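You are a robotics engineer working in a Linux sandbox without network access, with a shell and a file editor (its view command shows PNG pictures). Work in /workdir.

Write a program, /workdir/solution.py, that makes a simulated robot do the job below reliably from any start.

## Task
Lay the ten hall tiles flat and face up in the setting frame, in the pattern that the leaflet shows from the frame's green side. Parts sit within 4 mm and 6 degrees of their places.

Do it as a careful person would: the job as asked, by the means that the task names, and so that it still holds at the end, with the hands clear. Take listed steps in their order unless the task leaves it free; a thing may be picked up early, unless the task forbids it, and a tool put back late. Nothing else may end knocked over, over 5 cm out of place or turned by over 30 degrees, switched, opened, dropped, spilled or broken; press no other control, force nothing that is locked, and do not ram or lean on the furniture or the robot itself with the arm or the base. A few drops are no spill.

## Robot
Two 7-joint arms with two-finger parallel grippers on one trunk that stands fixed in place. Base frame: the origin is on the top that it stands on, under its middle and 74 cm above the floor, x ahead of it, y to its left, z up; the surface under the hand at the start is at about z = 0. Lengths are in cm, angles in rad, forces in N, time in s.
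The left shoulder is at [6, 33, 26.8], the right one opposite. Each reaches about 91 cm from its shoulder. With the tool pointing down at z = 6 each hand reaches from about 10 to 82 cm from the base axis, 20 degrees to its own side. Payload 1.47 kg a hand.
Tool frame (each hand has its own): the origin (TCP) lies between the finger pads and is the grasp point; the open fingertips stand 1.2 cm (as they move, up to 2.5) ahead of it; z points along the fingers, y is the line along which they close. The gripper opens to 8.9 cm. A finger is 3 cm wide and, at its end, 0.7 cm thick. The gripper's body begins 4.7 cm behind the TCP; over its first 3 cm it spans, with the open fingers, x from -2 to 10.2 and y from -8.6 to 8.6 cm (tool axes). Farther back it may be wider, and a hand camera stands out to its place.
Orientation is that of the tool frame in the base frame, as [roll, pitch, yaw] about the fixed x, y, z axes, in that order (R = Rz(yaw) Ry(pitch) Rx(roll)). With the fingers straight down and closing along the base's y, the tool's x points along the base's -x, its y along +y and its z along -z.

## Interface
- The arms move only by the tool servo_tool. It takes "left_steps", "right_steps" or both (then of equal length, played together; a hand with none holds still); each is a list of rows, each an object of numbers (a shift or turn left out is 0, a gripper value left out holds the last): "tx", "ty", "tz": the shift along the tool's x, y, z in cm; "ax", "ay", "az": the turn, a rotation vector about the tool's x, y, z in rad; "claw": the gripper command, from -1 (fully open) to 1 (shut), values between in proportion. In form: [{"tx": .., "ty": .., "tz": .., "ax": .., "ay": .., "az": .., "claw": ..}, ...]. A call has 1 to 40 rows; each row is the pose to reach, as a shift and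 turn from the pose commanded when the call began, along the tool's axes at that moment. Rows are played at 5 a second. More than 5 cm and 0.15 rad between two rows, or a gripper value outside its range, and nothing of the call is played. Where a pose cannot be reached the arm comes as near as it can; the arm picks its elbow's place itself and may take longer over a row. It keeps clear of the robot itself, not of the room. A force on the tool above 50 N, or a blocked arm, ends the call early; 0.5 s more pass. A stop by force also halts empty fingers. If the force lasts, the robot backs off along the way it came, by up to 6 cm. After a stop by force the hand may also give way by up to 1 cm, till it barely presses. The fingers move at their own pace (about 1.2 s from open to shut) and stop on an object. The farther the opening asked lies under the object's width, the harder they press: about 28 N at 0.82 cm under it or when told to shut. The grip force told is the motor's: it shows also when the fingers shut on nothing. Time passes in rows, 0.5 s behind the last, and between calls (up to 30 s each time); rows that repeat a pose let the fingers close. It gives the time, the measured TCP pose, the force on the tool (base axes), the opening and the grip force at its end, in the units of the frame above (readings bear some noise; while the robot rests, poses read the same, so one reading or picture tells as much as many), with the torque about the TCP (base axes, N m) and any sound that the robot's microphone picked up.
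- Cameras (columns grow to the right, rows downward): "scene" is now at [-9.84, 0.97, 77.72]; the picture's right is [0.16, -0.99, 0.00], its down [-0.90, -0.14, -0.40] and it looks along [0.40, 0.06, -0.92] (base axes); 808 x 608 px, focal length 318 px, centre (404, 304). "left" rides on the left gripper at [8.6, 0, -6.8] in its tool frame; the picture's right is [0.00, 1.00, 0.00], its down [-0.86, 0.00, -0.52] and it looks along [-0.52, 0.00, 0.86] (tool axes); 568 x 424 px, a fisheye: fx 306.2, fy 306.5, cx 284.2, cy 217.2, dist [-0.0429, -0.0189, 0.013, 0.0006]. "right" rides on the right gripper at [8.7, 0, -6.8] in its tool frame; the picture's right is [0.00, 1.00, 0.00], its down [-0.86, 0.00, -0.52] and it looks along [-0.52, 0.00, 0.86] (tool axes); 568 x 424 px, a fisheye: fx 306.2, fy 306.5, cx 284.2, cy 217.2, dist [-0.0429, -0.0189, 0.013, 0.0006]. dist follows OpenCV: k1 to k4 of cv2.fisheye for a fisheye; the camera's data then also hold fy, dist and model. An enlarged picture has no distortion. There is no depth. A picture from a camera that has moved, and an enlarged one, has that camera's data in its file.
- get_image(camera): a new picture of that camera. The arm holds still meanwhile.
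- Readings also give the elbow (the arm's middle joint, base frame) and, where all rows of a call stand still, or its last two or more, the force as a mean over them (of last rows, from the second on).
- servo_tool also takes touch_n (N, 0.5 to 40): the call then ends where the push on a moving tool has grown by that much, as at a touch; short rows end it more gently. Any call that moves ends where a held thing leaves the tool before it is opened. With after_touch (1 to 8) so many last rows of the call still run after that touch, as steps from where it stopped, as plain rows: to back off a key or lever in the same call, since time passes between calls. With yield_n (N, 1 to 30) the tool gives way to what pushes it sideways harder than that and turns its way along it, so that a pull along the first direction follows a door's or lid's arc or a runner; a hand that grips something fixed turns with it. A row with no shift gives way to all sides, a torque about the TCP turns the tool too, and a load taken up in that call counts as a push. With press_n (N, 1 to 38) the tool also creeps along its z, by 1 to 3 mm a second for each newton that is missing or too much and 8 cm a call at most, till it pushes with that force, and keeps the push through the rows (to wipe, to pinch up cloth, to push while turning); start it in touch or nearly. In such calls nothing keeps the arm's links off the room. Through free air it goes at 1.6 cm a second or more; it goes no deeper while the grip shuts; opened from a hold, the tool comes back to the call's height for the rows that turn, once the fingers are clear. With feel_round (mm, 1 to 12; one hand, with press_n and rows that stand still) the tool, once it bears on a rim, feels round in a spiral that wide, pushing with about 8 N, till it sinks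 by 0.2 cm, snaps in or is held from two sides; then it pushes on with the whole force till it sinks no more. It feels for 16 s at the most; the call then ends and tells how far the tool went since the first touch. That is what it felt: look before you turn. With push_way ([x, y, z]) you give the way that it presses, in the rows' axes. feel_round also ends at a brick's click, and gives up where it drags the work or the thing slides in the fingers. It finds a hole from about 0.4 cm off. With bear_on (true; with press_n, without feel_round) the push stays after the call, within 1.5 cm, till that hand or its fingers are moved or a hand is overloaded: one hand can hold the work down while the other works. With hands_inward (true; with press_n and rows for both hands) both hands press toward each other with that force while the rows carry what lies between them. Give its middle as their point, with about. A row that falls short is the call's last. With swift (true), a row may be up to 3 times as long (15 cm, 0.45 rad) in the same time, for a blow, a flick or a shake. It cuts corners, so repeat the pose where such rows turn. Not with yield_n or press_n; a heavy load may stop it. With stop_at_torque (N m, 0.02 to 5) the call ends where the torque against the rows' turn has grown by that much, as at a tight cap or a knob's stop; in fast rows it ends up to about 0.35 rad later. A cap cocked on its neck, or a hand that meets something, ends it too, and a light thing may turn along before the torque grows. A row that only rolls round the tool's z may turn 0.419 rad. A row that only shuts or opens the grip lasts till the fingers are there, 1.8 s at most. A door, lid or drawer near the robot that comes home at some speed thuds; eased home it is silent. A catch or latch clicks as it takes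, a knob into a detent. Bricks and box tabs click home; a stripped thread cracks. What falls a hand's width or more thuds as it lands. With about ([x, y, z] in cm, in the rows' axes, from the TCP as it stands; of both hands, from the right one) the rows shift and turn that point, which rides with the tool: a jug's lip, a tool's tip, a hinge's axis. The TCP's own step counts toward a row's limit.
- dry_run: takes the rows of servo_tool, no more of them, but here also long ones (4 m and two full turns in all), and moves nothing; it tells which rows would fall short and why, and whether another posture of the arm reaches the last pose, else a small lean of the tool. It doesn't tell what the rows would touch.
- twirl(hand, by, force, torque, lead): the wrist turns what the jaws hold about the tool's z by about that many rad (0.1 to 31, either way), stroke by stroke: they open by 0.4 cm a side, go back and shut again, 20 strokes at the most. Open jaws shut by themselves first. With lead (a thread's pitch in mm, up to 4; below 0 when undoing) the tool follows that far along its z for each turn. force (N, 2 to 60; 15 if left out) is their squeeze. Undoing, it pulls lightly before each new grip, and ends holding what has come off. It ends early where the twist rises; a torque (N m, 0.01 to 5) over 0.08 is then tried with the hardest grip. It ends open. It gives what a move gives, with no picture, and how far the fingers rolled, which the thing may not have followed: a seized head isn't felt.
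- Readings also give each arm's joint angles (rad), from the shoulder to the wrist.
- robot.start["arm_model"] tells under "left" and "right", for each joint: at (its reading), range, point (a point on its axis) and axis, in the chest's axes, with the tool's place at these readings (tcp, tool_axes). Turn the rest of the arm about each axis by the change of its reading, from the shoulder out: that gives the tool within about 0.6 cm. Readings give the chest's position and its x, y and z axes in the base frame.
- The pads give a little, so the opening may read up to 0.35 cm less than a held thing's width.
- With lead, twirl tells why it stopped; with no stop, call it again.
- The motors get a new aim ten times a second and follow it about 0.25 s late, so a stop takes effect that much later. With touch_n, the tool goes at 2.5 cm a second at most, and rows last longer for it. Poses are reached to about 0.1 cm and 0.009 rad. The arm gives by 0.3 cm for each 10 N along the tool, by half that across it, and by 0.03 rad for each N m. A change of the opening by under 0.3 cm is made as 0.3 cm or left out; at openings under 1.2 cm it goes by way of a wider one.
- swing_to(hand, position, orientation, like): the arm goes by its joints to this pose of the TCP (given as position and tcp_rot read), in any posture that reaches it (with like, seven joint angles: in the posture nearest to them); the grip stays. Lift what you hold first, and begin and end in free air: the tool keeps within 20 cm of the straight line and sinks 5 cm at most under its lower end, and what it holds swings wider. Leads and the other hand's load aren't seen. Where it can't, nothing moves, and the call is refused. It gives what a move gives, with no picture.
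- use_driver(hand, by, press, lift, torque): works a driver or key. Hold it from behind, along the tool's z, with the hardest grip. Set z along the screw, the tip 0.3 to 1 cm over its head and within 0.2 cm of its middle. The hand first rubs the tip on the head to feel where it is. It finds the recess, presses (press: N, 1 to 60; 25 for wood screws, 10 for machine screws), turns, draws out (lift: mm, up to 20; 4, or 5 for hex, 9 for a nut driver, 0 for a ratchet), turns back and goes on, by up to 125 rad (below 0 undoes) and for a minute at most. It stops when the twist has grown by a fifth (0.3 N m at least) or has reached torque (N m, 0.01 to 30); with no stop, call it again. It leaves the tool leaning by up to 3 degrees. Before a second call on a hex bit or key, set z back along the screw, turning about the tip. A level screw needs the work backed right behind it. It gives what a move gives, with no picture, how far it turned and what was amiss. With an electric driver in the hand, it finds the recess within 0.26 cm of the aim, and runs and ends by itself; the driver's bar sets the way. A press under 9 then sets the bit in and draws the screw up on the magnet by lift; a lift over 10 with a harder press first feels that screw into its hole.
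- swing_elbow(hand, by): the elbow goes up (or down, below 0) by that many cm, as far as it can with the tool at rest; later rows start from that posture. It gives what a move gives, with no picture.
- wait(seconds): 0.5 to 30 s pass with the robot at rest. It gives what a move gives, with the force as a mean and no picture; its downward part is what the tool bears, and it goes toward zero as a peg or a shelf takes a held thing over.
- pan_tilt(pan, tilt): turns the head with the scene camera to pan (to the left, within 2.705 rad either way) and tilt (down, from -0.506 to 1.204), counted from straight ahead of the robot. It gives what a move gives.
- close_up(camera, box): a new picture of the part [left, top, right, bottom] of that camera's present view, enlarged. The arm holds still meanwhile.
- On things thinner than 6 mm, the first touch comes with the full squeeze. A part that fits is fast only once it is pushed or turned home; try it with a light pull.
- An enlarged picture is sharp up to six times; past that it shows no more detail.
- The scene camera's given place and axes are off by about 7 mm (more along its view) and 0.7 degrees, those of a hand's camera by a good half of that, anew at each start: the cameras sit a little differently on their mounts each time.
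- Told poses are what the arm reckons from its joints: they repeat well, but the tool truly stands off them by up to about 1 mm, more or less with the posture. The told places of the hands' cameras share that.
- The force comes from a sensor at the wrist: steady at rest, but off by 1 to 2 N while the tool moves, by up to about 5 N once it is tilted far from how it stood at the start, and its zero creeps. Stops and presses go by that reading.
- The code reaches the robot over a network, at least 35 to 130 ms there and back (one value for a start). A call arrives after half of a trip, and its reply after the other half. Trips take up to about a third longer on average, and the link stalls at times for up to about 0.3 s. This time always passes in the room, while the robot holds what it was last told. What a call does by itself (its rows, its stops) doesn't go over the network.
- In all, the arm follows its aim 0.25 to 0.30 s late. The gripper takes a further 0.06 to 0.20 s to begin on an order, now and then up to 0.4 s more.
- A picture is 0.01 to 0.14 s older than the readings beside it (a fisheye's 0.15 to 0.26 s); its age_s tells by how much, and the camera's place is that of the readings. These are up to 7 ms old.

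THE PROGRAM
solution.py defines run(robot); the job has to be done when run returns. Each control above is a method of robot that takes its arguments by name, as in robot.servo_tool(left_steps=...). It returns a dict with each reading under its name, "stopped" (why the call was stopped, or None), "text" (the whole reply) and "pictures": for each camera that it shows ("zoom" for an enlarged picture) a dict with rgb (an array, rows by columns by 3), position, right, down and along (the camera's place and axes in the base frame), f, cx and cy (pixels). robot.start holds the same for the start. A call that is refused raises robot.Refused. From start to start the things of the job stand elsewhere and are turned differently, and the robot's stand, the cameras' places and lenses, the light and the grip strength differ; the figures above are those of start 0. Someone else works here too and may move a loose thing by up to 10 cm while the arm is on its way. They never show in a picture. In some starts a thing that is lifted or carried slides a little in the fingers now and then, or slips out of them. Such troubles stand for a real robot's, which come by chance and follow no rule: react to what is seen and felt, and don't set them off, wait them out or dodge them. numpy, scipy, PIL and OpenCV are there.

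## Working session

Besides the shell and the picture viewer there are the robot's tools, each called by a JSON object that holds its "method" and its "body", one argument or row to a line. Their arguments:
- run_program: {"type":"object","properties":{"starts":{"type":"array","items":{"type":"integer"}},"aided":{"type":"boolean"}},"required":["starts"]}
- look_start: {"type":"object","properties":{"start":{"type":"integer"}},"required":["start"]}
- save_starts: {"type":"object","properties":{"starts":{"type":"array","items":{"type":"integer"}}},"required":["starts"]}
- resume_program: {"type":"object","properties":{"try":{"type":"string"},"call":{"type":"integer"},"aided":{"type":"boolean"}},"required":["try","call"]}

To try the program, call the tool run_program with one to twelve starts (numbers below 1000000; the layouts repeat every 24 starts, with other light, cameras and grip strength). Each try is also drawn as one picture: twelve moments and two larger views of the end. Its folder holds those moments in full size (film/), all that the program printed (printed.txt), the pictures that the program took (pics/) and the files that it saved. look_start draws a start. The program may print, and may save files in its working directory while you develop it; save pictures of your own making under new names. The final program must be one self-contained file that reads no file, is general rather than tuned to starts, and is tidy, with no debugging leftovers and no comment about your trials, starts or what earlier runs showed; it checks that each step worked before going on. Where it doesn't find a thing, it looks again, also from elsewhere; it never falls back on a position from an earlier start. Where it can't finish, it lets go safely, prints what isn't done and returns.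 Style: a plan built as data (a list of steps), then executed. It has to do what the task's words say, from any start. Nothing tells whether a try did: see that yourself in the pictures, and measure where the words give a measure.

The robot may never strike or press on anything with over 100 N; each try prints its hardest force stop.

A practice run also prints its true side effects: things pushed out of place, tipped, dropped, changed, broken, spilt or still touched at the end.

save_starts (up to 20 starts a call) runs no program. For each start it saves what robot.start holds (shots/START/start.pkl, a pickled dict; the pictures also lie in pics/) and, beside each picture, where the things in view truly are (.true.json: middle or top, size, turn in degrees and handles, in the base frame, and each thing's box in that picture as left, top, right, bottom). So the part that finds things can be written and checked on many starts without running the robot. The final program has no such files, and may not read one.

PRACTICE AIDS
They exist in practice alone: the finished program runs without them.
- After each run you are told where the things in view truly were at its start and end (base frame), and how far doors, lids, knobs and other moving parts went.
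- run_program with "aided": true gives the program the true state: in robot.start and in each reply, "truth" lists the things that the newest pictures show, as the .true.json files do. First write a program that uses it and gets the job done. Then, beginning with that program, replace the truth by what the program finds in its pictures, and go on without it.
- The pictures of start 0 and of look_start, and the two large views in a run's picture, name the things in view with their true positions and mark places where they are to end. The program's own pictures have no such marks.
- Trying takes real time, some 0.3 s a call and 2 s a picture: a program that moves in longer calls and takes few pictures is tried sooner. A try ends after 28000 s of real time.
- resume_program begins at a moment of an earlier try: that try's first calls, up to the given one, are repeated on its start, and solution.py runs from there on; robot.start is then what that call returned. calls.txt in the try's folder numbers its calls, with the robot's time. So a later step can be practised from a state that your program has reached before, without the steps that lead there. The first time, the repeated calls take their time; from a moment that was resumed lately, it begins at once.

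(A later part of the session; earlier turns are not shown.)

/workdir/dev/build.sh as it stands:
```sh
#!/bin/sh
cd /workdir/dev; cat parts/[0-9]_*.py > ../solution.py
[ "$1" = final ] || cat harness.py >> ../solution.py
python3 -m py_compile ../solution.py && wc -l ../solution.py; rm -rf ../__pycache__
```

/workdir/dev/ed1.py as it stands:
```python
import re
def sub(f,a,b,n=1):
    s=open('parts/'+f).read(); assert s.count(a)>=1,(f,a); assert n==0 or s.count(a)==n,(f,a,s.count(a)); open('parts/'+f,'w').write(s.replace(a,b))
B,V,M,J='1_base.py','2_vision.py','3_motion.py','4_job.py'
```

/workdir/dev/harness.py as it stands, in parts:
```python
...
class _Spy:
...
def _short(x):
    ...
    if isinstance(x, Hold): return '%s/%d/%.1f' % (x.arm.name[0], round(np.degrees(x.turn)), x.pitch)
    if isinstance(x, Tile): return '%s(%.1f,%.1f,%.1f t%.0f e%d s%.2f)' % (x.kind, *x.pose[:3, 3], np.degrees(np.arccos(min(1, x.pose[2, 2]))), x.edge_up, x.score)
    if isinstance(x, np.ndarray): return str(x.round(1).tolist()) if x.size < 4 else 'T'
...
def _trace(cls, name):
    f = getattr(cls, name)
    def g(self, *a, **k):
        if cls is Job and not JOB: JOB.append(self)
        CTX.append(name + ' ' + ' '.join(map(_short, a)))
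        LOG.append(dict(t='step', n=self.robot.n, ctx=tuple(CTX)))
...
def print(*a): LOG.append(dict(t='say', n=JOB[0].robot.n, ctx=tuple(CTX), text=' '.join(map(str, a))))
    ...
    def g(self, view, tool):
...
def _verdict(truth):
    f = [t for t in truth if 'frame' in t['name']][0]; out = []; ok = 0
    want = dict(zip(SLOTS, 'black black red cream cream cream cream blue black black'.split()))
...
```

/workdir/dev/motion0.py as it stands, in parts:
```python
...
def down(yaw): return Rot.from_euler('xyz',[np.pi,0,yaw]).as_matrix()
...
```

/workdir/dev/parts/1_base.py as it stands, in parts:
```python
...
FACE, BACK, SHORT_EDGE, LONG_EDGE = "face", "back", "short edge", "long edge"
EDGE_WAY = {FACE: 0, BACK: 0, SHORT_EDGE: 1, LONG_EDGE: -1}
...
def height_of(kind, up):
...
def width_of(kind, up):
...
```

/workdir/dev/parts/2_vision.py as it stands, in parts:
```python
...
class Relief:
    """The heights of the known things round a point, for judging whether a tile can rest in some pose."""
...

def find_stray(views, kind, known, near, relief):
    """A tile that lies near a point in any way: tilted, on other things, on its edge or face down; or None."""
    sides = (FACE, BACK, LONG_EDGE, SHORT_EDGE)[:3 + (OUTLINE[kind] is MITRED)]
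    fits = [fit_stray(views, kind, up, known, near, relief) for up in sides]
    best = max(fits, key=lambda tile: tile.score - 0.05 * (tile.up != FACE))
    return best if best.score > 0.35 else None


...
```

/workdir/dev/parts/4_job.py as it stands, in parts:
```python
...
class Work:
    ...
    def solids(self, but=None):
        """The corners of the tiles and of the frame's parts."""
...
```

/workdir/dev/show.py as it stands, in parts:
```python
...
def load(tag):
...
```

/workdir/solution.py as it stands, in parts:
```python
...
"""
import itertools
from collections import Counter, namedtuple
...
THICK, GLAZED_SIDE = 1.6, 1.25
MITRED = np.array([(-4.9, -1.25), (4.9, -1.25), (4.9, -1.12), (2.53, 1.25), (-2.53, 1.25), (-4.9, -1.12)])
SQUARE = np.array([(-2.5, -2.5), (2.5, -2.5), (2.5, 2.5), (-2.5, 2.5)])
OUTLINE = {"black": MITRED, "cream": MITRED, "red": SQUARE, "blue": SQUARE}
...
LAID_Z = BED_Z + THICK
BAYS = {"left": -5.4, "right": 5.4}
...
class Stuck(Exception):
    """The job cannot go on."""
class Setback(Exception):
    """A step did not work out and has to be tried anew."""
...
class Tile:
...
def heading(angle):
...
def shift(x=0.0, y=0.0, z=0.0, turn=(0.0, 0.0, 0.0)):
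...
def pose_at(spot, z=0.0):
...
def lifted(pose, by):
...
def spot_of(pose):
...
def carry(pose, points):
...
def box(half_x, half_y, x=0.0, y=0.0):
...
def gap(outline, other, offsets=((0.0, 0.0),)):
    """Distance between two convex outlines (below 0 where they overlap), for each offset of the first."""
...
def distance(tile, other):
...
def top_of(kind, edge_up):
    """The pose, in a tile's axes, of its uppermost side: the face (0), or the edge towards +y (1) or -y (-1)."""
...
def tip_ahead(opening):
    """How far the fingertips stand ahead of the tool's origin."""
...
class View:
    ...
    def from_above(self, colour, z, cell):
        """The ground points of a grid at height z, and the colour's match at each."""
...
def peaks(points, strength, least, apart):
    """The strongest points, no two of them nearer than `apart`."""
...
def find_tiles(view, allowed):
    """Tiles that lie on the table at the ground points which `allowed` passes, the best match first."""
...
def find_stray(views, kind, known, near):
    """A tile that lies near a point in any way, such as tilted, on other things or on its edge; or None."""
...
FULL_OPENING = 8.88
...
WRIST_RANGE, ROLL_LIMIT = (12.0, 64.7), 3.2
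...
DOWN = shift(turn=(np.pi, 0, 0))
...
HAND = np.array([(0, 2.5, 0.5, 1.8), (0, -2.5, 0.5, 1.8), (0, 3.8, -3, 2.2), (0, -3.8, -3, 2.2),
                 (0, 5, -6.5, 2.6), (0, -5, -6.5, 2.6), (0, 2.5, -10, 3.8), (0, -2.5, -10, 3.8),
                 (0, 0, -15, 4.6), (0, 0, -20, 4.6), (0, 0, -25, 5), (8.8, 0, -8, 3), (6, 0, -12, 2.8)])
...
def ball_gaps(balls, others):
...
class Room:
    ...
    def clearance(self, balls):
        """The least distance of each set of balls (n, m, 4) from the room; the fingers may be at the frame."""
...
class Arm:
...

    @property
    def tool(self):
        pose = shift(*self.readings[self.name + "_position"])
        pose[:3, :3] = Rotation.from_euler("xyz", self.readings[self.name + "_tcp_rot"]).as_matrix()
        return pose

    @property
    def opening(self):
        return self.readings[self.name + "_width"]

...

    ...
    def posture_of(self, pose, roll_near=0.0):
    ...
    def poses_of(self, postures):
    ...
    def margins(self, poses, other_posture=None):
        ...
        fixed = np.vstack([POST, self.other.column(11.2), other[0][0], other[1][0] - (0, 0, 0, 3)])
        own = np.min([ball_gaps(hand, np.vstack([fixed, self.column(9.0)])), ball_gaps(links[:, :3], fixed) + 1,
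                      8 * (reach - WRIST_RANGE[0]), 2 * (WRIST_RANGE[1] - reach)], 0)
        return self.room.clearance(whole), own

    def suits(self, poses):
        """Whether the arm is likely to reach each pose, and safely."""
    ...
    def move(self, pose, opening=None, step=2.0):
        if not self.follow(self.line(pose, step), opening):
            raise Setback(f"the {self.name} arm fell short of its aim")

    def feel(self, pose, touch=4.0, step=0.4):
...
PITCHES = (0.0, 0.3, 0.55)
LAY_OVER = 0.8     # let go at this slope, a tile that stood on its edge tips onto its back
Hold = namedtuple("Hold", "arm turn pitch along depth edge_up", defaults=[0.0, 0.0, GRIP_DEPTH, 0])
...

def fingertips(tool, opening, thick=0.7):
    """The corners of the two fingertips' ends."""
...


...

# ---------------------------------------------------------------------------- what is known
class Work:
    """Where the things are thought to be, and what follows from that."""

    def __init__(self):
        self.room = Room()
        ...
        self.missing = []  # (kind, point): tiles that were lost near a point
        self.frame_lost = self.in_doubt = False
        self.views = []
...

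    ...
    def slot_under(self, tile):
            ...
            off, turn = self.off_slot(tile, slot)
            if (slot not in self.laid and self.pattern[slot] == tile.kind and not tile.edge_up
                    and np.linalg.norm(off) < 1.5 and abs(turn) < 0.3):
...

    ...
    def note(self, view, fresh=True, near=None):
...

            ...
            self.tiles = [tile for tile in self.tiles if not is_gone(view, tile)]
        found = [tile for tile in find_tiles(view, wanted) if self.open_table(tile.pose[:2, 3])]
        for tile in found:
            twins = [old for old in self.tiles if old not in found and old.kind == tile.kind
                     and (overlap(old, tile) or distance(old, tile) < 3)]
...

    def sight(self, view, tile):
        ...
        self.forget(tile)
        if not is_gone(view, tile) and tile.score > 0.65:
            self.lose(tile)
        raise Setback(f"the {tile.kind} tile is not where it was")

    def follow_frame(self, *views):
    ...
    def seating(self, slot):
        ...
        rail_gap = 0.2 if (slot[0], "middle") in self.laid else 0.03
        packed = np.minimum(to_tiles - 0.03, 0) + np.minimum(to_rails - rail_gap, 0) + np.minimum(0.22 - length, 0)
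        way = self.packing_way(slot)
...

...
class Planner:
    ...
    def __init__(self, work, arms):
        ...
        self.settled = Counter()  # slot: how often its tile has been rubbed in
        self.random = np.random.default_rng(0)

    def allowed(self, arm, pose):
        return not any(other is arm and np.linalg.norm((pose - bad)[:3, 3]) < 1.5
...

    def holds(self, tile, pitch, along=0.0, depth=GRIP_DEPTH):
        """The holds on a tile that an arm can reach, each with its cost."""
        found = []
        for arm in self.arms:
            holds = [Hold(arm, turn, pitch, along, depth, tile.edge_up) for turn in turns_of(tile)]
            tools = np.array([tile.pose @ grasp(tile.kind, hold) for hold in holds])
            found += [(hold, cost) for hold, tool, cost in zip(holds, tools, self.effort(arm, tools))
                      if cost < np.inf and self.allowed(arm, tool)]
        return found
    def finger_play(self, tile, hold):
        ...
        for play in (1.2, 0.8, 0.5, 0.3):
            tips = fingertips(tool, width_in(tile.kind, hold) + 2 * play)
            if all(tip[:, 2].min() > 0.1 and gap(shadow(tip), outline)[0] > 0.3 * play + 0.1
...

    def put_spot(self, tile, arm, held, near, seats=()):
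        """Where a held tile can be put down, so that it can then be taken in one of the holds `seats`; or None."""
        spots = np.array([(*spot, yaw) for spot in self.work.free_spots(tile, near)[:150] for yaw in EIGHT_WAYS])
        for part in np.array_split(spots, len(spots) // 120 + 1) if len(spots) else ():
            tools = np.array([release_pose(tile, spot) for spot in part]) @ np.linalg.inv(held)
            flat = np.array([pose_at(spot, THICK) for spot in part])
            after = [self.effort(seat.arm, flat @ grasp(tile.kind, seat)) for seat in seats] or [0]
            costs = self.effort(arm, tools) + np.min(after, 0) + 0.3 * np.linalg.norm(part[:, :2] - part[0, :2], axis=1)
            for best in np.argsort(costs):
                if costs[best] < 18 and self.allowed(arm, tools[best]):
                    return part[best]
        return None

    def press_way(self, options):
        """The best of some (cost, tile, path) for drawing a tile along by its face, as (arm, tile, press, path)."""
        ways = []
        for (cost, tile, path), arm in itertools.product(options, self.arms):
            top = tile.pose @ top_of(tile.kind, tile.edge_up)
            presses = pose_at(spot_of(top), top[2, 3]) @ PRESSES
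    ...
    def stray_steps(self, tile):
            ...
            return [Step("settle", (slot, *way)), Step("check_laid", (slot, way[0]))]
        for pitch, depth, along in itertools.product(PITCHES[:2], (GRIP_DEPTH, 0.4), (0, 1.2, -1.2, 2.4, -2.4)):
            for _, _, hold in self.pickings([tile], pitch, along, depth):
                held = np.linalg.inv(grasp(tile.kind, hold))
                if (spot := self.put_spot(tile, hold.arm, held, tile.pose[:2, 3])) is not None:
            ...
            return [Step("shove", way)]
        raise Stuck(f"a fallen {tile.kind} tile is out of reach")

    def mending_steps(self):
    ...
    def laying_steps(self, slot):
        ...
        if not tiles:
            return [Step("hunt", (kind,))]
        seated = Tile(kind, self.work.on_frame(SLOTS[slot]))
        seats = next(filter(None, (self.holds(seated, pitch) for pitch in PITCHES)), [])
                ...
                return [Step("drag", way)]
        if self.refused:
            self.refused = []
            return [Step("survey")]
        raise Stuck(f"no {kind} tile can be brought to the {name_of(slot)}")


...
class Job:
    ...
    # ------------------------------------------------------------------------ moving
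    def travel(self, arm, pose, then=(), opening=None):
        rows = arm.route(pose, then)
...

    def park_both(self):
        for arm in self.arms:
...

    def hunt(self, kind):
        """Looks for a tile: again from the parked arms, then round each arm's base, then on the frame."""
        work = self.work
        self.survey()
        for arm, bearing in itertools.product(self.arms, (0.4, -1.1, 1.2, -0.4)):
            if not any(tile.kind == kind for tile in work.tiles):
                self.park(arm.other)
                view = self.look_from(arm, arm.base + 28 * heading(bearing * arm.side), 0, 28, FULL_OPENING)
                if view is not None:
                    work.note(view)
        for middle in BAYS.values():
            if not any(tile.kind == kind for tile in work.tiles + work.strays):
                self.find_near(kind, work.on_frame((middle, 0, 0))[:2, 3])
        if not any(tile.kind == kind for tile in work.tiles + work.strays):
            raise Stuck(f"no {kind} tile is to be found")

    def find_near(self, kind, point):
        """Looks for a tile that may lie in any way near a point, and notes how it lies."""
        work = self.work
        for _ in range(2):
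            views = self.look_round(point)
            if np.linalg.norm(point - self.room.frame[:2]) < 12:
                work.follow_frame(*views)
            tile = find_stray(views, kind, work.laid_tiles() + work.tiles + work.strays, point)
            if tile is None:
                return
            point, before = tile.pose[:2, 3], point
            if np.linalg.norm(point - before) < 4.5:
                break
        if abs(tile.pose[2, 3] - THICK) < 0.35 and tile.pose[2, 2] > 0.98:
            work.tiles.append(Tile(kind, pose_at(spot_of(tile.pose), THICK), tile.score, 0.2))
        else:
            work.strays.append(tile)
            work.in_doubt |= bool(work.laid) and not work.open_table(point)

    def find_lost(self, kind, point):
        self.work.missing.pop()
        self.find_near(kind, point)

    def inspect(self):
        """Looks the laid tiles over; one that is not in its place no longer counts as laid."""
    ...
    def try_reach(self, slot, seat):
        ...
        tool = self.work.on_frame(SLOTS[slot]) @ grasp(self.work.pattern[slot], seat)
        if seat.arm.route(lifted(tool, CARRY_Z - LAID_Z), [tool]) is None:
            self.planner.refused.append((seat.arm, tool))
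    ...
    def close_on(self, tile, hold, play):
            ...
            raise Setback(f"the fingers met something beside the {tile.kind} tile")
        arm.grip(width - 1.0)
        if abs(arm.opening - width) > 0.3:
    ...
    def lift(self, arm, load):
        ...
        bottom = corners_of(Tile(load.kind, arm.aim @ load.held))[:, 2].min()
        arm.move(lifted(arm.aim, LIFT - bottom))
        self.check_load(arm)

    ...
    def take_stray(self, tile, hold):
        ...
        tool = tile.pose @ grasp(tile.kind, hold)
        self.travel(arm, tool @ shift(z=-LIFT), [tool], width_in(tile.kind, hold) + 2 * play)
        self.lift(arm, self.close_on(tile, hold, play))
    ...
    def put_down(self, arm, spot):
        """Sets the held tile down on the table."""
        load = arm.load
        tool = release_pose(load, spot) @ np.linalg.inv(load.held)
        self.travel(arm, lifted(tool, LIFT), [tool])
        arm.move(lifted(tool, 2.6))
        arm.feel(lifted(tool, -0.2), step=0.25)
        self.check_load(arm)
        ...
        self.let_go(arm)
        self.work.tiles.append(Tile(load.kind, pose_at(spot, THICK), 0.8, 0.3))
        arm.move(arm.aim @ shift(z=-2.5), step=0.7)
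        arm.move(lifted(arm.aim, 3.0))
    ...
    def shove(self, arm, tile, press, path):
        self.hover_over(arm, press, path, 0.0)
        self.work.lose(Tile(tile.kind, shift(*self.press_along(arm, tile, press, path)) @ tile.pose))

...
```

```bash
cd /workdir/dev; cat > /tmp/e.py <<'E'
exec(open('ed1.py').read())
def cut(f,a,b,new):
    s=open('parts/'+f).read(); i=s.index(a); j=s.index(b,i); open('parts/'+f,'w').write(s[:i]+new+s[j:])
sub(V,'''def find_stray(views, kind, known, near, relief):
    """A tile that lies near a point in any way: tilted, on other things, on its edge or face down; or None."""''','''def find_stray(views, kind, known, near, relief):
    """The best match near a point for a tile that lies in any way: tilted, on other things, on edge or face down."""''')
sub(V,'''    best = max(fits, key=lambda tile: tile.score - 0.05 * (tile.up != FACE))
    return best if best.score > 0.35 else None
''','''    return max(fits, key=lambda tile: tile.score - 0.05 * (tile.up != FACE))
''')
sub(M,'''        own = np.min([ball_gaps(hand, np.vstack([fixed, self.column(9.0)])), ball_gaps(links[:, :3], fixed) + 1,
                      8 * (reach - WRIST_RANGE[0]), 2 * (WRIST_RANGE[1] - reach)], 0)
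        return self.room.clearance(whole), own
''','''        own = np.min([ball_gaps(hand, np.vstack([fixed, self.column(9.0)])), ball_gaps(links[:, :3], fixed) + 1,
                      8 * (reach - WRIST_RANGE[0]), 2 * (WRIST_RANGE[1] - reach)], 0)
        over_table = (links[..., 2] - links[..., 3]).min(1)
        return np.minimum(self.room.clearance(whole), over_table), own
''')
sub(M,'''    @property
    def posture(self):
        return self.posture_of(self.aim, self.side * self.readings[self.name + "_joint angles"][6])
''','''    @property
    def joints(self):
        return self.readings[self.name + "_joint angles"]

    @property
    def posture(self):
        return self.posture_of(self.aim, self.side * self.joints[6])
''')
sub(M,'''            raise Setback(f"the {self.name} arm fell short of its aim")
''','''            raise Setback(f"the {self.name} arm did not get to the end of its move")

    def swing_home(self):
        """Goes by the joints to the parked pose, with the shoulder and the wrist untwisted."""
        pose = self.poses_of(self.parked)[0]
        turns = Rotation.from_matrix(pose[:3, :3]).as_euler("xyz")
        self.readings.update(self.robot.swing_to(hand=self.name, position=pose[:3, 3].tolist(), orientation=turns.tolist(),
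                                                 like=[float(self.parked[0]), -0.5, 0, 1.48, 0, 2.17, 0]))
        self.aim = self.tool
''')
cut(J,'LAY_OVER = 0.8','def fingertips','''FLIP = 1.2, 0.0, 1.0  # pitch, place and depth of the low hold in which a face-down tile is turned over
MOST_LEAN = 0.85      # how far the tool may lean, any way, with its tips near the table
Hold = namedtuple("Hold", "arm turn pitch along depth up", defaults=[0.0, 0.0, GRIP_DEPTH, FACE])
Step = namedtuple("Step", "action arguments", defaults=[()])


def grasp(kind, hold):
    """The tool's pose in the axes of the tile that it holds. Pitched, it dips one corner of the fingertips."""
    corner = np.interp(hold.pitch, PITCHES, (1.5, 0.75, 0.25))
    return (top_of(kind, hold.up) @ shift(turn=(0, 0, hold.turn))
            @ shift(hold.along - corner, 0, -hold.depth - 0.3 * hold.pitch) @ DOWN
            @ shift(turn=(0, hold.pitch, 0)) @ shift(1.5, 0, -tip_ahead(width_of(kind, hold.up))))


def turns_of(tile):
    return np.arange(0, 4, 2 if OUTLINE[tile.kind] is MITRED or EDGE_WAY[tile.up] else 1) * np.pi / 2


def same_hold(kind, one, other):
    return one.arm is other.arm and one.pitch == other.pitch and (one.turn == other.turn or OUTLINE[kind] is SQUARE)


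def setting_down(kind, held):
    """How a held tile is put on the table at the origin: the tile as it will lie, and its pose as it is let go.

    Where the hand cannot lay it flat, it is let go leaning on one edge, so that it tips onto its back;
    where the hand cannot even turn it that far, it is laid face down."""
    fingers, flat = held[2, :3], shift(z=THICK)
    slope = max(0.0, np.arccos(np.clip(-fingers[2], -1, 1)) - MOST_LEAN)
    if slope > 1.25:
        pose = flat @ np.linalg.inv(top_of(kind, BACK))
        return Tile(kind, pose, up=BACK), pose
    way = max(np.vstack([np.eye(3)[:2], -np.eye(3)[:2]]), key=fingers.dot)
    pivot = way * (OUTLINE[kind] @ way[:2]).max()
    return Tile(kind, flat), shift(*pivot, turn=slope * np.cross((0, 0, 1), way)) @ shift(*-pivot) @ flat


def off_top(tile, tool, by):
    """A tool pose drawn back, square to the tile's uppermost side."""
    return shift(*by * (tile.pose @ top_of(tile.kind, tile.up))[:3, 2]) @ tool


''')
sub(J,'and not tile.edge_up','and tile.up == FACE')
sub(J,'''        self.frame_lost = self''','''        self.phantoms = []  # faint matches that a close look has disproved
        self.frame_lost = self''')
sub(J,'''        found = [tile for tile in find_tiles(view, wanted) if self.open_table(tile.pose[:2, 3])]
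''','''        found = [tile for tile in find_tiles(view, wanted) if self.open_table(tile.pose[:2, 3])
                 and (tile.score > SURE or not any(distance(tile, phantom) < 2.5 for phantom in self.phantoms))]
''')
sub(J,'''        if not is_gone(view, tile) and tile.score > 0.65:
            self.lose(tile)
        raise Setback(f"the {tile.kind} tile is not where it was")
''','''        if tile.score <= SURE:
            self.phantoms.append(tile)
        elif not is_gone(view, tile):
            self.lose(tile)
        raise Setback(f"the {tile.kind} tile is not where it was")

    def all_found(self, kind):
        """Whether every tile of a kind is laid or known for sure."""
        known = [tile for tile in self.tiles + self.strays + self.laid_tiles() if tile.kind == kind and tile.score > SURE]
        return len(known) >= list(self.pattern.values()).count(kind)

    def suspects(self, kind):
        """Points of the table, away from the known tiles, where the wide views show a tile's glaze or bare clay."""
        known = np.array([tile.pose[:2, 3] for tile in self.tiles + self.strays if tile.score > SURE] + [(0, 0)])
        points, wood = self.views[0].from_above("wood", THICK, 0.4)
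        blobs = [cv2.GaussianBlur(view.from_above(colour, THICK, 0.4)[1], (0, 0), 2.5) * weight
                 for view in self.views for colour, weight in ((kind, 1.0), ("clay", 1.5))]
        apart = np.linalg.norm(points[..., None, :] - known, axis=-1).min(-1)
        likely = self.open_table(points, 0.5) & (apart > 6.5) & (cv2.blur(wood, (35, 35)) > 0.3)
        return peaks(points, np.max(blobs, 0) * likely, 0.35, 10)[:4]
''')
sub(J,'''# ---------------------------------------------------------------------------- what is known
''','''# ---------------------------------------------------------------------------- what is known
SURE = 0.68  # a tile's match that leaves no doubt


''')
sub(J,'np.minimum(0.22 - length, 0)','np.minimum(0.15 - length, 0)')
sub(J,'''        self.random = np.random.default_rng(0)

    def allowed''','''        self.dead_ends = 0
        self.random = np.random.default_rng(0)

    def allowed''')
sub(J,'''    def holds(self, tile, pitch''','''    def brushes(self, tile, tool):
        """Whether the hand, where it leans far over, comes near other tiles or the frame."""
        return tool[2, 2] > -0.8 and any(gap(box(radius, radius, x, y), outline)[0] < 1.0
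                                         for (x, y, z), radius in zip(carry(tool, HAND[:, :3]), HAND[:, 3])
                                         for outline in self.work.obstacles(tile, z - radius - 0.3))

    def holds(self, tile, pitch''')
sub(J,'along, depth, tile.edge_up)','along, depth, tile.up)')
sub(J,'''                      if cost < np.inf and self.allowed(arm, tool)]''','''                      if cost < np.inf and self.allowed(arm, tool) and not (pitch > PITCHES[-1] and self.brushes(tile, tool))]''')
sub(J,'width_in(tile.kind, hold)','width_of(tile.kind, hold.up)',0)
cut(J,'    def put_spot(','    def press_way','''    def put_spot(self, tile, arm, held, near, seats=()):
        """Where a held tile can be put down, so that it can then be taken in one of the holds `seats`; or None."""
        lying, release = setting_down(tile.kind, held)
        if lying.up == BACK:
            seats = [Hold(other, turn, *FLIP, BACK) for other in self.arms for turn in turns_of(lying)]
        spots = np.array([(*spot, yaw) for spot in self.work.free_spots(tile, near)[:240] for yaw in EIGHT_WAYS])
        for part in np.array_split(spots, len(spots) // 120 + 1) if len(spots) else ():
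            places = np.array([pose_at(spot) for spot in part])
            tools, flat = places @ release @ np.linalg.inv(held), places @ lying.pose
            after = [self.effort(seat.arm, flat @ grasp(tile.kind, seat)) for seat in seats] or [0]
            costs = self.effort(arm, tools) + np.min(after, 0) + 0.3 * np.linalg.norm(part[:, :2] - part[0, :2], axis=1)
            for best in np.argsort(costs)[:np.sum(costs < 18)]:
                if (self.allowed(arm, tools[best]) and not self.brushes(tile, tools[best])
                        and (lying.up == FACE or self.holds(Tile(tile.kind, flat[best], up=BACK), *FLIP))):
                    return part[best]
        return None

''')
sub(J,'top_of(tile.kind, tile.edge_up)','top_of(tile.kind, tile.up)')
sub(J,'''        for pitch, depth, along in itertools.product(PITCHES[:2], (GRIP_DEPTH, 0.4), (0, 1.2, -1.2, 2.4, -2.4)):
            for _, _, hold in self.pickings([tile], pitch, along, depth):
''','''        manners = [(pitch, along, depth) for pitch in PITCHES[:2] for depth in (GRIP_DEPTH, 0.4)
                   for along in (0, 1.2, -1.2, 2.4, -2.4)]
        for manner in [FLIP] * (tile.up == BACK) + manners:
            for _, _, hold in self.pickings([tile], *manner):
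''')
sub(J,'''        raise Stuck(f"a fallen {tile.kind} tile is out of reach")
''','''        return self.start_afresh(tile.kind, f"a fallen {tile.kind} tile is out of reach")

    def start_afresh(self, kind, trouble):
        """With no way left, everything is looked at anew, a few times."""
        self.dead_ends += 1
        if self.dead_ends > 4:
            raise Stuck(trouble)
        self.refused, self.work.strays = [], [tile for tile in self.work.strays if tile.kind != kind]
        return [Step("hunt", (kind,))]
''')
sub(J,'''        if self.refused:
            self.refused = []
            return [Step("survey")]
        raise Stuck(f"no {kind} tile can be brought to the {name_of(slot)}")
''','''        return self.start_afresh(kind, f"no {kind} tile can be brought to the {name_of(slot)}")
''')
sub(J,'''            return [Step("hunt", (kind,))]
        seated''','''            return [Step("hunt", (kind,))]
        seated''')
cut(J,'    def travel(','    def park_both','''    def way_to(self, arm, pose, then):
        """Rows to a pose; an empty hand that has no way there tries again from its parked posture."""
        rows = arm.route(pose, then)
        if rows is None and arm.load is None and not arm.is_parked:
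            self.park(arm)
            rows = arm.route(pose, then)
        if rows is None:
            self.planner.refused += [(arm, pose) for pose in (pose, *then)]
            raise Setback(f"the {arm.name} arm has no way there")
        return rows

    def travel(self, arm, pose, then=(), opening=None):
        if not arm.follow(self.way_to(arm, pose, then), opening):
            raise Setback(f"the {arm.name} arm was stopped on its way")

    @staticmethod
    def park(arm):
        if not arm.is_parked:
            rows = arm.route(arm.poses_of(arm.parked)[0])
            if rows is None or not arm.follow(rows):
                arm.follow(arm.line(lifted(arm.aim, max(0.0, 36 - arm.aim[2, 3]))))
        if arm.aim[2, 3] > 30 and (not arm.is_parked or abs(arm.joints[2]) > 1):
            arm.swing_home()
        if not arm.is_parked:
            raise Setback(f"the {arm.name} arm does not get out of the way")

''')
cut(J,'    def hunt(','    def inspect','''    def hunt(self, kind):
        """Looks for tiles: from the parked arms, round each arm's base, at anything odd, and on the frame."""
        work = self.work
        self.survey()
        for arm, bearing in itertools.product(self.arms, (0.4, -1.1, 1.2, -0.4)):
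            if not work.all_found(kind):
                self.park(arm.other)
                view = self.look_from(arm, arm.base + 28 * heading(bearing * arm.side), 0, 28, FULL_OPENING)
                if view is not None:
                    work.note(view)
                    work.views.append(view)
        for point in work.suspects(kind) + [work.on_frame((middle, 0, 0))[:2, 3] for middle in BAYS.values()]:
            if not work.all_found(kind):
                with contextlib.suppress(Setback):
                    self.find_near(kind, point, 0.6)
        if not any(tile.kind == kind for tile in work.tiles + work.strays):
            self.planner.start_afresh(kind, f"no {kind} tile is to be found")

    def find_near(self, kind, point, least):
        """Looks for a tile that may lie in any way near a point, and notes how it lies if it matches well enough."""
        work = self.work
        for _ in range(2):
            views = self.look_round(point)
            if np.linalg.norm(point - self.room.frame[:2]) < 12:
                work.follow_frame(*views)
            known = work.laid_tiles() + work.tiles + work.strays
            tile = find_stray(views, kind, known, point, Relief(work.solids(), point))
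            if tile.score < 0.35:
                return
            point, before = tile.pose[:2, 3], point
            if np.linalg.norm(point - before) < 4.5:
                break
        if tile.score < least:
            return
        top = tile.pose @ top_of(kind, tile.up)
        on_table = abs(top[2, 3] - height_of(kind, tile.up)) < 0.35 and top[2, 2] > 0.98
        if on_table:
            tile.pose = pose_at(spot_of(top), height_of(kind, tile.up)) @ np.linalg.inv(top_of(kind, tile.up))
        if on_table and tile.up == FACE:
            work.tiles.append(Tile(kind, tile.pose, tile.score, 0.2))
        else:
            work.strays.append(tile)
            work.in_doubt |= bool(work.laid) and not work.open_table(point)

    def find_lost(self, kind, point):
        self.work.missing.pop()
        self.find_near(kind, point, 0.45)

''')
sub(B,'import itertools','import contextlib\nimport itertools')
cut(J,'        if seat.arm.route(lifted(tool, CARRY_Z - LAID_Z), [tool]) is None:','        arm.grip(width - 1.0)','''        self.way_to(seat.arm, lifted(tool, CARRY_Z - LAID_Z), [tool])

    def close_on(self, tile, hold, play):
        """Brings the fingers down beside a tile and shuts them on it."""
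        arm, width = hold.arm, width_of(tile.kind, hold.up)
        tool = tile.pose @ grasp(tile.kind, hold)
        over = off_top(tile, tool, hold.depth + 1.15)
        if not (arm.follow(arm.line(over), width + 2 * play) and arm.feel(tool, step=0.25)):
            if not self.readings["stopped"]:
                self.planner.refused.append((arm, tool))
                raise Setback(f"the {arm.name} arm falls short of the {tile.kind} tile")
            if arm.tool[2, 3] > tool[2, 3] + 0.35:
                self.work.lose(tile)
                raise Setback(f"the fingers met something beside the {tile.kind} tile")
''')
sub(J,'''        arm.move(lifted(arm.aim, LIFT - bottom))
''','''        arm.move(lifted(arm.aim, LIFT + 3 * (load.up == BACK) - bottom))
''')
sub(J,'self.travel(arm, tool @ shift(z=-LIFT), [tool]','self.travel(arm, off_top(tile, tool, LIFT), [tool]')
cut(J,'''        load = arm.load
        tool = release_pose''','        arm.move(lifted(tool, 2.6))','''        load = arm.load
        lying, release = setting_down(load.kind, load.held)
        tool = pose_at(spot) @ release @ np.linalg.inv(load.held)
        self.travel(arm, lifted(tool, LIFT + 3 * (load.up != lying.up)), [tool])
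''')
sub(J,'''        self.work.tiles.append(Tile(load.kind, pose_at(spot, THICK), 0.8, 0.3))
''','''        tile = Tile(load.kind, pose_at(spot) @ lying.pose, 0.8, 0.3, lying.up)
        if load.up == FACE:
            self.work.tiles.append(tile)
        else:
            self.work.lose(tile)
''')
sub(J,'self.work.lose(Tile(tile.kind, shift(*self.press_along','self.work.lose(Tile(tile.kind, shift(*self.press_along')
sub(J,'''        for arm in self.arms:
            if (rows := arm.route(arm.poses_of(arm.parked)[0])) is not None:
                arm.follow(rows)
''','''        for arm in self.arms:
            with contextlib.suppress(Setback, self.robot.Refused):
                self.park(arm)
''')
sub('../harness.py','x.edge_up','x.up')
sub('../harness.py',"t%.0f e%d s%.2f","t%.0f %s s%.2f")
sub('../harness.py',"    f = getattr(cls, name)\n    def g(self, *a, **k):\n        if cls is Job","    f = getattr(cls, name)\n    if isinstance(vars(cls)[name], staticmethod): f = (lambda h: lambda self, *a, **k: h(*a, **k))(f)\n    def g(self, *a, **k):\n        if cls is Job")
sub('../harness.py',"    f = [t for t in truth if 'frame' in t['name']][0]; out","    if not any('frame' in t['name'] for t in truth or []): return 'NO TRUTH'\n    f = [t for t in truth if 'frame' in t['name']][0]; out")
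E
python3 /tmp/e.py; grep -n "edge_up\|width_in\|release_pose" parts/*.py; ./build.sh; python3 -m pyflakes ../solution.py 2>&1 | head
```

```text
2058 ../solution.py
python3.13: No module named pyflakes
```

```bash
cd /workdir/dev; cat > exp2.py <<'E'

# dev test: turn face-up tiles over with the program's own flip, then let it mend
def _fake(self, kind):
    tiles = [t for t in self.work.tiles if t.kind == kind and t.score > 0.7]
    if not tiles: return
    tile = min(tiles, key=lambda t: np.linalg.norm(t.pose[:2, 3] - self.room.frame[:2]))
    self.work.forget(tile); self.find_near(kind, tile.pose[:2, 3], 0.5)
    tile = self.work.tiles.pop()
    self.work.strays.append(Tile(kind, tile.pose @ np.linalg.inv(top_of(kind, BACK)), 0.9, 0.05, BACK))
def _mend(self):
    steps = self.planner.mending_steps()
    for step in steps: self.perform(step)
    return not steps
Job.fake, Job.mend = _fake, _mend
PLAN[4:] = [s for k in ('black', 'red', 'cream') for s in (Step('fake', (k,)), Step('mend'))] + [Step('park_both')]
E
./build.sh; cat exp2.py >> ../solution.py
```

```text
2058 ../solution.py
```

{"method": "run_program", "body": {
  "starts": [0,5,8],
  "aided": true
}}

```text
start 0: the program ran to its end; ended at 317 s after 207 calls; force stops 0; side effects: none; picture: runs/018_start0/film.png
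truly, at the start (base frame, cm): tile setting frame middle [33.8, 0.6, 1.3], turned -89.0 degrees; red flower tile middle [41.4, -28.7, 0.8], turned -85.0 degrees; black mitred tile middle [13.2, 7.5, 0.8], turned -152.0 degrees; black mitred tile middle [21.2, -35.3, 0.8], turned 54.0 degrees; cream mitred tile middle [32.6, -20.1, 0.8], turned 150.0 degrees; cream mitred tile middle [31.0, 43.2, 0.8], turned 141.0 degrees; blue flower tile middle [19.6, 45.9, 0.8], turned -165.0 degrees; cream mitred tile middle [8.6, 24.3, 0.8], turned 173.0 degrees; cream mitred tile middle [14.2, -4.8, 0.8], turned 154.0 degrees; black mitred tile middle [36.0, 24.3, 0.8], turned 32.0 degrees; black mitred tile middle [13.7, -21.2, 0.8], turned 132.0 degrees; hall tile leaflet middle [62.0, -2.2, 13.3], turned -95.0 degrees; tile sealer tub middle [66.0, 57.0, 3.8], turned -76.0 degrees
truly, at the end (base frame, cm): tile setting frame middle [33.8, 0.6, 1.3], turned -89.0 degrees; red flower tile middle [38.8, -33.0, 0.8], turned -90.0 degrees; black mitred tile middle [23.9, 24.1, 0.8], turned 90.0 degrees; black mitred tile middle [21.2, -35.3, 0.8], turned 54.0 degrees; cream mitred tile middle [32.6, -20.1, 0.8], turned 150.0 degrees; cream mitred tile middle [31.0, 43.2, 0.8], turned 141.0 degrees; blue flower tile middle [19.6, 45.9, 0.8], turned -165.0 degrees; cream mitred tile middle [8.6, 24.3, 0.8], turned 173.0 degrees; cream mitred tile middle [15.0, 15.1, 0.8], turned 0.0 degrees; black mitred tile middle [36.0, 24.3, 0.8], turned 32.0 degrees; black mitred tile middle [13.7, -21.2, 0.8], turned 132.0 degrees
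GOOD 0 worst 0.00 0 laid 0 dry 50 cpu 50 setbacks 2 []

start 5: the program ran to its end; ended at 238 s after 152 calls; force stops 0; side effects: none; picture: runs/018_start5/film.png
truly, at the start (base frame, cm): tile setting frame middle [29.4, 20.9, 1.3], turned -98.0 degrees; red flower tile middle [29.5, 0.7, 0.8], turned -179.0 degrees; black mitred tile middle [44.3, 23.9, 0.8], turned 90.0 degrees; black mitred tile middle [39.4, -4.6, 0.8], turned -63.0 degrees; cream mitred tile middle [24.4, -25.9, 0.8], turned 4.0 degrees; cream mitred tile middle [48.9, 41.7, 0.8], turned 7.0 degrees; blue flower tile middle [27.2, 48.7, 0.8], turned -99.0 degrees; cream mitred tile middle [20.7, 68.9, 0.8], turned -56.0 degrees; cream mitred tile middle [50.5, -16.0, 0.8], turned 39.0 degrees; black mitred tile middle [12.6, 44.9, 0.8], turned -125.0 degrees; black mitred tile middle [14.7, -5.3, 0.8], turned -15.0 degrees; hall tile leaflet middle [60.1, 14.7, 13.3], turned -99.0 degrees
truly, at the end (base frame, cm): tile setting frame middle [29.4, 20.9, 1.3], turned -98.0 degrees; red flower tile middle [27.1, -5.9, 0.8], turned 180.0 degrees; black mitred tile middle [39.0, 51.0, 0.8], turned -180.0 degrees; black mitred tile middle [39.4, -4.6, 0.8], turned -63.0 degrees; cream mitred tile middle [24.4, -25.9, 0.8], turned 4.0 degrees; cream mitred tile middle [51.1, 45.1, 0.8], turned 90.0 degrees; blue flower tile middle [27.2, 48.7, 0.8], turned -99.0 degrees; cream mitred tile middle [20.7, 68.9, 0.8], turned -56.0 degrees; cream mitred tile middle [50.5, -16.0, 0.8], turned 39.0 degrees; black mitred tile middle [12.6, 44.9, 0.8], turned -125.0 degrees; black mitred tile middle [14.7, -5.3, 0.8], turned -15.0 degrees
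GOOD 0 worst 0.00 0 laid 0 dry 31 cpu 45 setbacks 0 []

start 8: the program ran to its end; ended at 304 s after 177 calls; force stops 0; side effects: none; picture: runs/018_start8/film.png
truly, at the start (base frame, cm): tile setting frame middle [34.4, -7.6, 1.3], turned 106.0 degrees; red flower tile middle [29.5, -29.0, 0.8], turned 76.0 degrees; black mitred tile middle [12.3, -0.5, 0.8], turned 133.0 degrees; black mitred tile middle [43.8, -45.2, 0.8], turned 52.0 degrees; cream mitred tile middle [19.9, -46.9, 0.8], turned -9.0 degrees; cream mitred tile middle [44.8, 23.7, 0.8], turned -22.0 degrees; blue flower tile middle [19.8, 33.1, 0.8], turned -72.0 degrees; cream mitred tile middle [18.5, 16.2, 0.8], turned 106.0 degrees; cream mitred tile middle [17.5, -26.9, 0.8], turned -86.0 degrees; black mitred tile middle [5.5, 17.9, 0.8], turned -11.0 degrees; black mitred tile middle [30.2, -45.0, 0.8], turned -56.0 degrees; hall tile leaflet middle [61.8, -8.6, 13.3], turned -95.0 degrees
truly, at the end (base frame, cm): tile setting frame middle [34.4, -7.6, 1.3], turned 106.0 degrees; red flower tile middle [29.5, -29.0, 0.8], turned 76.0 degrees; black mitred tile middle [9.0, -12.0, 0.8], turned 135.0 degrees; black mitred tile middle [43.8, -45.2, 0.8], turned 52.0 degrees; cream mitred tile middle [19.9, -46.9, 0.8], turned -9.0 degrees; cream mitred tile middle [44.8, 23.7, 0.8], turned -22.0 degrees; blue flower tile middle [19.8, 33.1, 0.8], turned -72.0 degrees; cream mitred tile middle [18.5, 16.2, 0.8], turned 106.0 degrees; cream mitred tile middle [18.2, -23.7, 0.8], turned -80.0 degrees; black mitred tile middle [5.5, 17.9, 0.8], turned -11.0 degrees; black mitred tile middle [30.1, -45.1, 0.8], turned -56.0 degrees
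GOOD 0 worst 0.00 0 laid 0 dry 40 cpu 49 setbacks 1 []
```

```bash
cd /workdir/dev; for s in 0 5 8; do echo == $s; python3 show.py 18/$s 30-999 | cut -c1-120; done
```

```text
== 0
33 survey 
38 find_near black [13.3, 7.6] 0.5
50 take_stray black(13.2,7.5,0.0 t180 back s0.90) l/180/0.0
56 put_down l [24.0, 24.0, 1.6]
60    mv l 12 [23.96, 24.04, 3.52] F [0.2, -0.6, 0.4] w 2.48  the force on the tool changed b
63 find_near black [24.0, 24.0] 0.45
75 find_near red [41.1, -28.8] 0.5
77 calibrate r
109 take_stray red(41.4,-28.7,0.0 t180 back s0.90) r/270/1.2
115 put_down r [39.0, -33.0, 4.7]
119    mv r 12 [39.21, -32.94, 3.46] F [-0.1, 0.3, 0.8] w 4.99  the force on the tool changed b
122 find_near red [39.0, -33.0] 0.45
134 take_stray red(38.8,-32.9,0.0 t180 back s0.45) r/0/1.2
140 put_down r [39.0, -33.0, 0.0]
144    mv r 12 [39.23, -33.04, 3.41] F [-0.3, 0.5, 0.5] w 4.99  the force on the tool changed b
147 find_near red [39.0, -33.0] 0.45
159 find_near cream [14.1, -5.1] 0.5
171 take_stray cream(14.2,-4.7,0.0 t180 back s0.90) r/180/0.0
177 put_down r [6.0, -12.0, 2.4]
178    dry right hand would fall short: row 2, 3, 4 (row 2: joint 1, 2 at its end (1 is at the shoulder); short by 3.5 c
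179    dry right hand would fall short: row 2, 3, 4 (row 2: joint 1, 2 at its end (1 is at the shoulder); short by 2.2 c
180    dry right hand would fall short: row 1, 2, 3 (row 1: joint 1, 2 at its end (1 is at the shoulder); short by 1.4 c
181    dry right hand would fall short: row 2, 3, 4 (row 2: joint 1, 2 at its end (1 is at the shoulder); short by 3.5 c
181    err the right arm has no way there
181 put_down r [15.0, 15.0, 3.1]
182    dry right hand would fall short: row 2, 3 (row 2: the arm would meet the robot's body; short by 6.7 cm and 0.14 r
183    dry right hand would fall short: row 2, 4 (row 2: the arm would meet the robot's body; short by 3.1 cm and 0.07 r
184    dry right hand would fall short: row 2, 3 (row 2: the arm would meet the robot's body; short by 6.7 cm and 0.14 r
185    dry right hand would fall short: row 2, 4 (row 2: the arm would meet the robot's body; short by 3.1 cm and 0.07 r
185    err the right arm has no way there
185 put_down r [15.0, 15.0, 0.0]
192 find_near cream [15.0, 15.0] 0.45
206    say All ten tiles are laid.
== 5
33 survey 
38 find_near black [44.2, 24.0] 0.5
50 take_stray black(44.2,23.9,0.0 t180 back s0.90) l/180/0.0
56 put_down l [39.0, 51.0, 3.1]
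60    mv l 12 [39.02, 50.98, 3.5] F [-0.2, 0.4, 0.7] w 2.48  the force on the tool changed b
63 find_near black [39.0, 51.0] 0.45
75 find_near red [29.5, 1.0] 0.5
87 take_stray red(29.5,0.7,0.0 t180 back s0.90) l/90/0.0
93 put_down l [27.0, -6.0, 3.1]
97    mv l 12 [27.02, -5.97, 3.22] F [0.2, -0.2, 0.3] w 5.0  the force on the tool changed b
100 find_near red [27.0, -6.0] 0.45
112 find_near cream [49.0, 42.0] 0.5
124 take_stray cream(48.9,41.7,0.0 t180 back s0.90) l/0/0.0
130 put_down l [51.0, 45.0, 1.6]
137 find_near cream [51.0, 45.0] 0.45
151    say All ten tiles are laid.
== 8
33 survey 
38 find_near black [12.1, -0.5] 0.5
50 take_stray black(12.3,-0.6,0.0 t180 back s0.90) r/180/0.0
56 put_down r [9.0, -12.0, 2.4]
60    mv r 12 [9.0, -12.02, 3.58] F [0.0, -0.3, 0.9] w 2.5  the force on the tool changed b
63 find_near black [9.0, -12.0] 0.45
65 calibrate l
97 find_near red [29.4, -28.9] 0.5
112 take_stray red(29.5,-29.0,0.0 t180 back s0.90) r/90/1.2
116    mv r 9 [29.11, -30.72, 3.15] F [0.6, 0.7, 0.8] w 7.42  the force on the tool changed b
116    err the fingers met something beside the red tile
118 find_near red [29.5, -29.0] 0.45
130 find_near cream [17.5, -26.9] 0.5
144 take_stray cream(17.5,-27.0,0.0 t180 back s0.90) r/0/1.2
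152 put_down r [18.0, -24.0, 1.6]
156    mv r 12 [17.99, -24.84, 5.69] F [-0.6, -0.2, 0.7] w 2.5  the force on the tool changed b
159 find_near cream [18.0, -24.0] 0.45
176    say All ten tiles are laid.
```

```bash
cd /workdir/dev; python3 show.py 18/8 112-118 m | cut -c1-120; python3 show.py 18/8 144-160 m | cut -c1-120; python3 show.py 18/0 109-122 m | cut -c1-120; python3 - <<'E'
from show import load
for tag,ns in (('18/8',(114,115,116,148,149,150,151,152,154,155,156)),('18/0',(112,113,119,138))):
    for l in load(tag):
        if l['t']=='move' and l['n'] in ns: r=l['r']; print(tag,l['n'],r['right_tcp_rot'],r['right_joint angles'],r['right_elbow'],r['right_ft_torque'])
L=load('18/8')
print([ (t['name'][:5],t['centre'],t['tilt']) for l in L if l['t']=='pic' and l['n']>159 for t in l['truth'] if 'cream' in t['name'] and t['centre'][1]<-20 and t['centre'][1]>-30][:2])
E
python3 pics.py 18/0:126 18/0:130 18/0:134 18/8:163 18/8:167 18/8:170 -p
```

```text
112    pic right
112 take_stray red(29.5,-29.0,0.0 t180 back s0.90) r/90/1.2
112 park l
114    mv r 26 [29.04, -30.8, 7.45] F [1.2, 0.3, 0.6] w 7.42 
115    mv r 2 [29.07, -30.74, 4.53] F [0.5, 0.5, 0.7] w 7.42 
116    mv r 9 [29.11, -30.72, 3.15] F [0.6, 0.7, 0.8] w 7.42  the force on the tool changed b
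116    err the fingers met something beside the red tile
116 get_clear 
117    mv r 2 [29.02, -30.81, 3.17] F [1.3, 1.8, 2.0] w 8.03 
118    mv r 4 [28.99, -30.82, 11.0] F [0.5, 0.4, 0.4] w 8.03 
118 find_near red [29.5, -29.0] 0.45
118 park l
144    pic left
144 take_stray cream(17.5,-27.0,0.0 t180 back s0.90) r/0/1.2
144 park l
146    mv l 23 [26.29, 24.56, 55.92] F [0.6, 0.4, -0.4] w 8.9 
148    mv r 18 [17.35, -24.88, 7.46] F [-0.6, -0.5, 0.2] w 4.96 
149    mv r 2 [17.36, -24.86, 4.65] F [-0.5, -0.6, 0.4] w 4.96 
150    mv r 9 [17.31, -24.94, 2.47] F [-0.5, -0.3, 0.3] w 4.96 
151    mv r 2 [17.31, -24.94, 2.48] F [-0.3, -0.5, 0.3] w 2.5 
152    mv r 4 [17.31, -24.94, 10.47] F [-0.5, -0.6, -0.2] w 2.5 
152 put_down r [18.0, -24.0, 1.6]
154    mv r 24 [17.98, -24.95, 13.75] F [-0.1, -0.2, -0.3] w 2.5 
155    mv r 3 [17.98, -24.94, 8.28] F [-0.9, -0.4, -0.3] w 2.5 
156    mv r 12 [17.99, -24.84, 5.69] F [-0.6, -0.2, 0.7] w 2.5  the force on the tool changed b
157    mv r 2 [18.0, -24.87, 5.67] F [-0.5, -0.6, 0.4] w 3.2 
158    mv r 4 [17.97, -22.98, 7.39] F [-0.7, -0.9, 0.0] w 3.2 
159    mv r 2 [18.02, -22.97, 10.4] F [-0.2, -0.3, 0.2] w 3.2 
159 find_near cream [18.0, -24.0] 0.45
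159 park r
109    pic right
109 take_stray red(41.4,-28.7,0.0 t180 back s0.90) r/270/1.2
109 park l
111    mv r 29 [41.52, -30.5, 7.51] F [-0.2, 0.3, -0.7] w 7.4 
112    mv r 2 [41.59, -30.49, 4.62] F [0.0, 0.0, -0.6] w 7.4 
113    mv r 9 [41.55, -30.53, 2.48] F [0.1, 0.0, -0.3] w 7.4 
114    mv r 2 [41.55, -30.53, 2.48] F [-0.2, 0.0, 0.0] w 4.99 
115    mv r 5 [41.45, -30.51, 10.49] F [0.0, 0.1, -1.4] w 4.99 
115 put_down r [39.0, -33.0, 4.7]
117    mv r 17 [39.25, -33.07, 11.47] F [-0.3, 0.4, -1.2] w 4.99 
118    mv r 3 [39.17, -32.96, 6.03] F [-0.2, 0.5, -0.8] w 4.99 
119    mv r 12 [39.21, -32.94, 3.46] F [-0.1, 0.3, 0.8] w 4.99  the force on the tool changed b
120    mv r 2 [39.21, -32.94, 3.45] F [0.1, 0.0, 0.0] w 5.71 
121    mv r 4 [41.13, -33.01, 5.1] F [0.0, 0.6, -0.7] w 5.71 
122    mv r 2 [41.07, -33.0, 8.09] F [0.1, 0.3, -0.9] w 5.71 
122 find_near red [39.0, -33.0] 0.45
122 park l
18/8 114 [3.135, -1.204, 1.326] [0.391, -1.714, -2.072, 2.806, -0.901, 1.239, -1.464] [-18.7, -48.2, 20.1] [-0.12, 0.1, 0.16]
18/8 115 [-3.14, -1.204, 1.319] [0.422, -1.705, -2.159, 2.765, -0.962, 1.208, -1.511] [-18.28, -48.71, 20.0] [-0.15, 0.07, 0.05]
18/8 116 [3.133, -1.196, 1.33] [0.44, -1.703, -2.196, 2.747, -0.993, 1.189, -1.532] [-18.1, -49.1, 19.91] [-0.17, 0.06, 0.06]
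18/8 148 [-3.128, -1.201, -1.499] [1.143, 0.248, 0.12, 2.599, -0.38, 1.487, 3.06] [10.5, -21.61, 53.9] [0.11, -0.02, 0.08]
18/8 149 [-3.131, -1.199, -1.498] [1.265, 0.347, -0.003, 2.583, -0.372, 1.393, 3.063] [10.5, -18.81, 52.61] [0.12, 0.0, 0.06]
18/8 150 [-3.131, -1.199, -1.498] [1.33, 0.429, -0.066, 2.567, -0.358, 1.325, 3.063] [10.39, -16.58, 51.3] [0.11, -0.01, 0.08]
18/8 151 [-3.129, -1.199, -1.498] [1.33, 0.429, -0.066, 2.567, -0.36, 1.325, 3.063] [10.39, -16.58, 51.3] [0.1, -0.01, 0.07]
18/8 152 [-3.131, -1.197, -1.497] [1.335, 0.134, -0.056, 2.615, -0.347, 1.562, 2.998] [8.38, -24.19, 55.1] [0.15, 0.0, 0.07]
18/8 154 [3.133, 0.846, 1.559] [1.36, -0.339, -0.22, 2.749, -0.358, 1.545, -0.213] [6.1, -37.98, 56.11] [0.12, 0.01, 0.0]
18/8 155 [3.13, 0.845, 1.555] [1.346, -0.155, -0.227, 2.793, -0.368, 1.321, -0.178] [7.29, -32.8, 56.52] [0.14, -0.07, 0.09]
18/8 156 [3.131, 0.847, 1.555] [1.339, -0.047, -0.225, 2.794, -0.368, 1.213, -0.162] [8.0, -29.59, 56.29] [0.01, -0.05, 0.03]
18/0 112 [-3.135, -1.201, 1.646] [-0.374, 0.539, -0.108, 2.225, 0.962, 1.456, -2.843] [24.01, -40.6, 49.2] [0.06, 0.01, -0.01]
18/0 113 [-3.133, -1.199, 1.644] [-0.349, 0.606, -0.129, 2.203, 0.983, 1.442, -2.883] [25.49, -40.81, 47.91] [0.04, 0.0, 0.0]
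18/0 119 [3.14, 0.855, -0.005] [0.23, 0.593, -0.251, 1.932, 0.11, 1.492, -0.098] [26.4, -29.6, 48.2] [-0.04, 0.04, 0.02]
18/0 138 [-3.12, -1.203, 1.538] [1.253, -1.333, -2.039, 2.335, -0.302, 1.021, -1.936] [1.41, -62.0, 31.4] [0.06, -0.02, 0.0]
[('cream', [18.2, -23.7, 0.8], 180), ('cream', [18.2, -23.7, 0.8], 180)]
```

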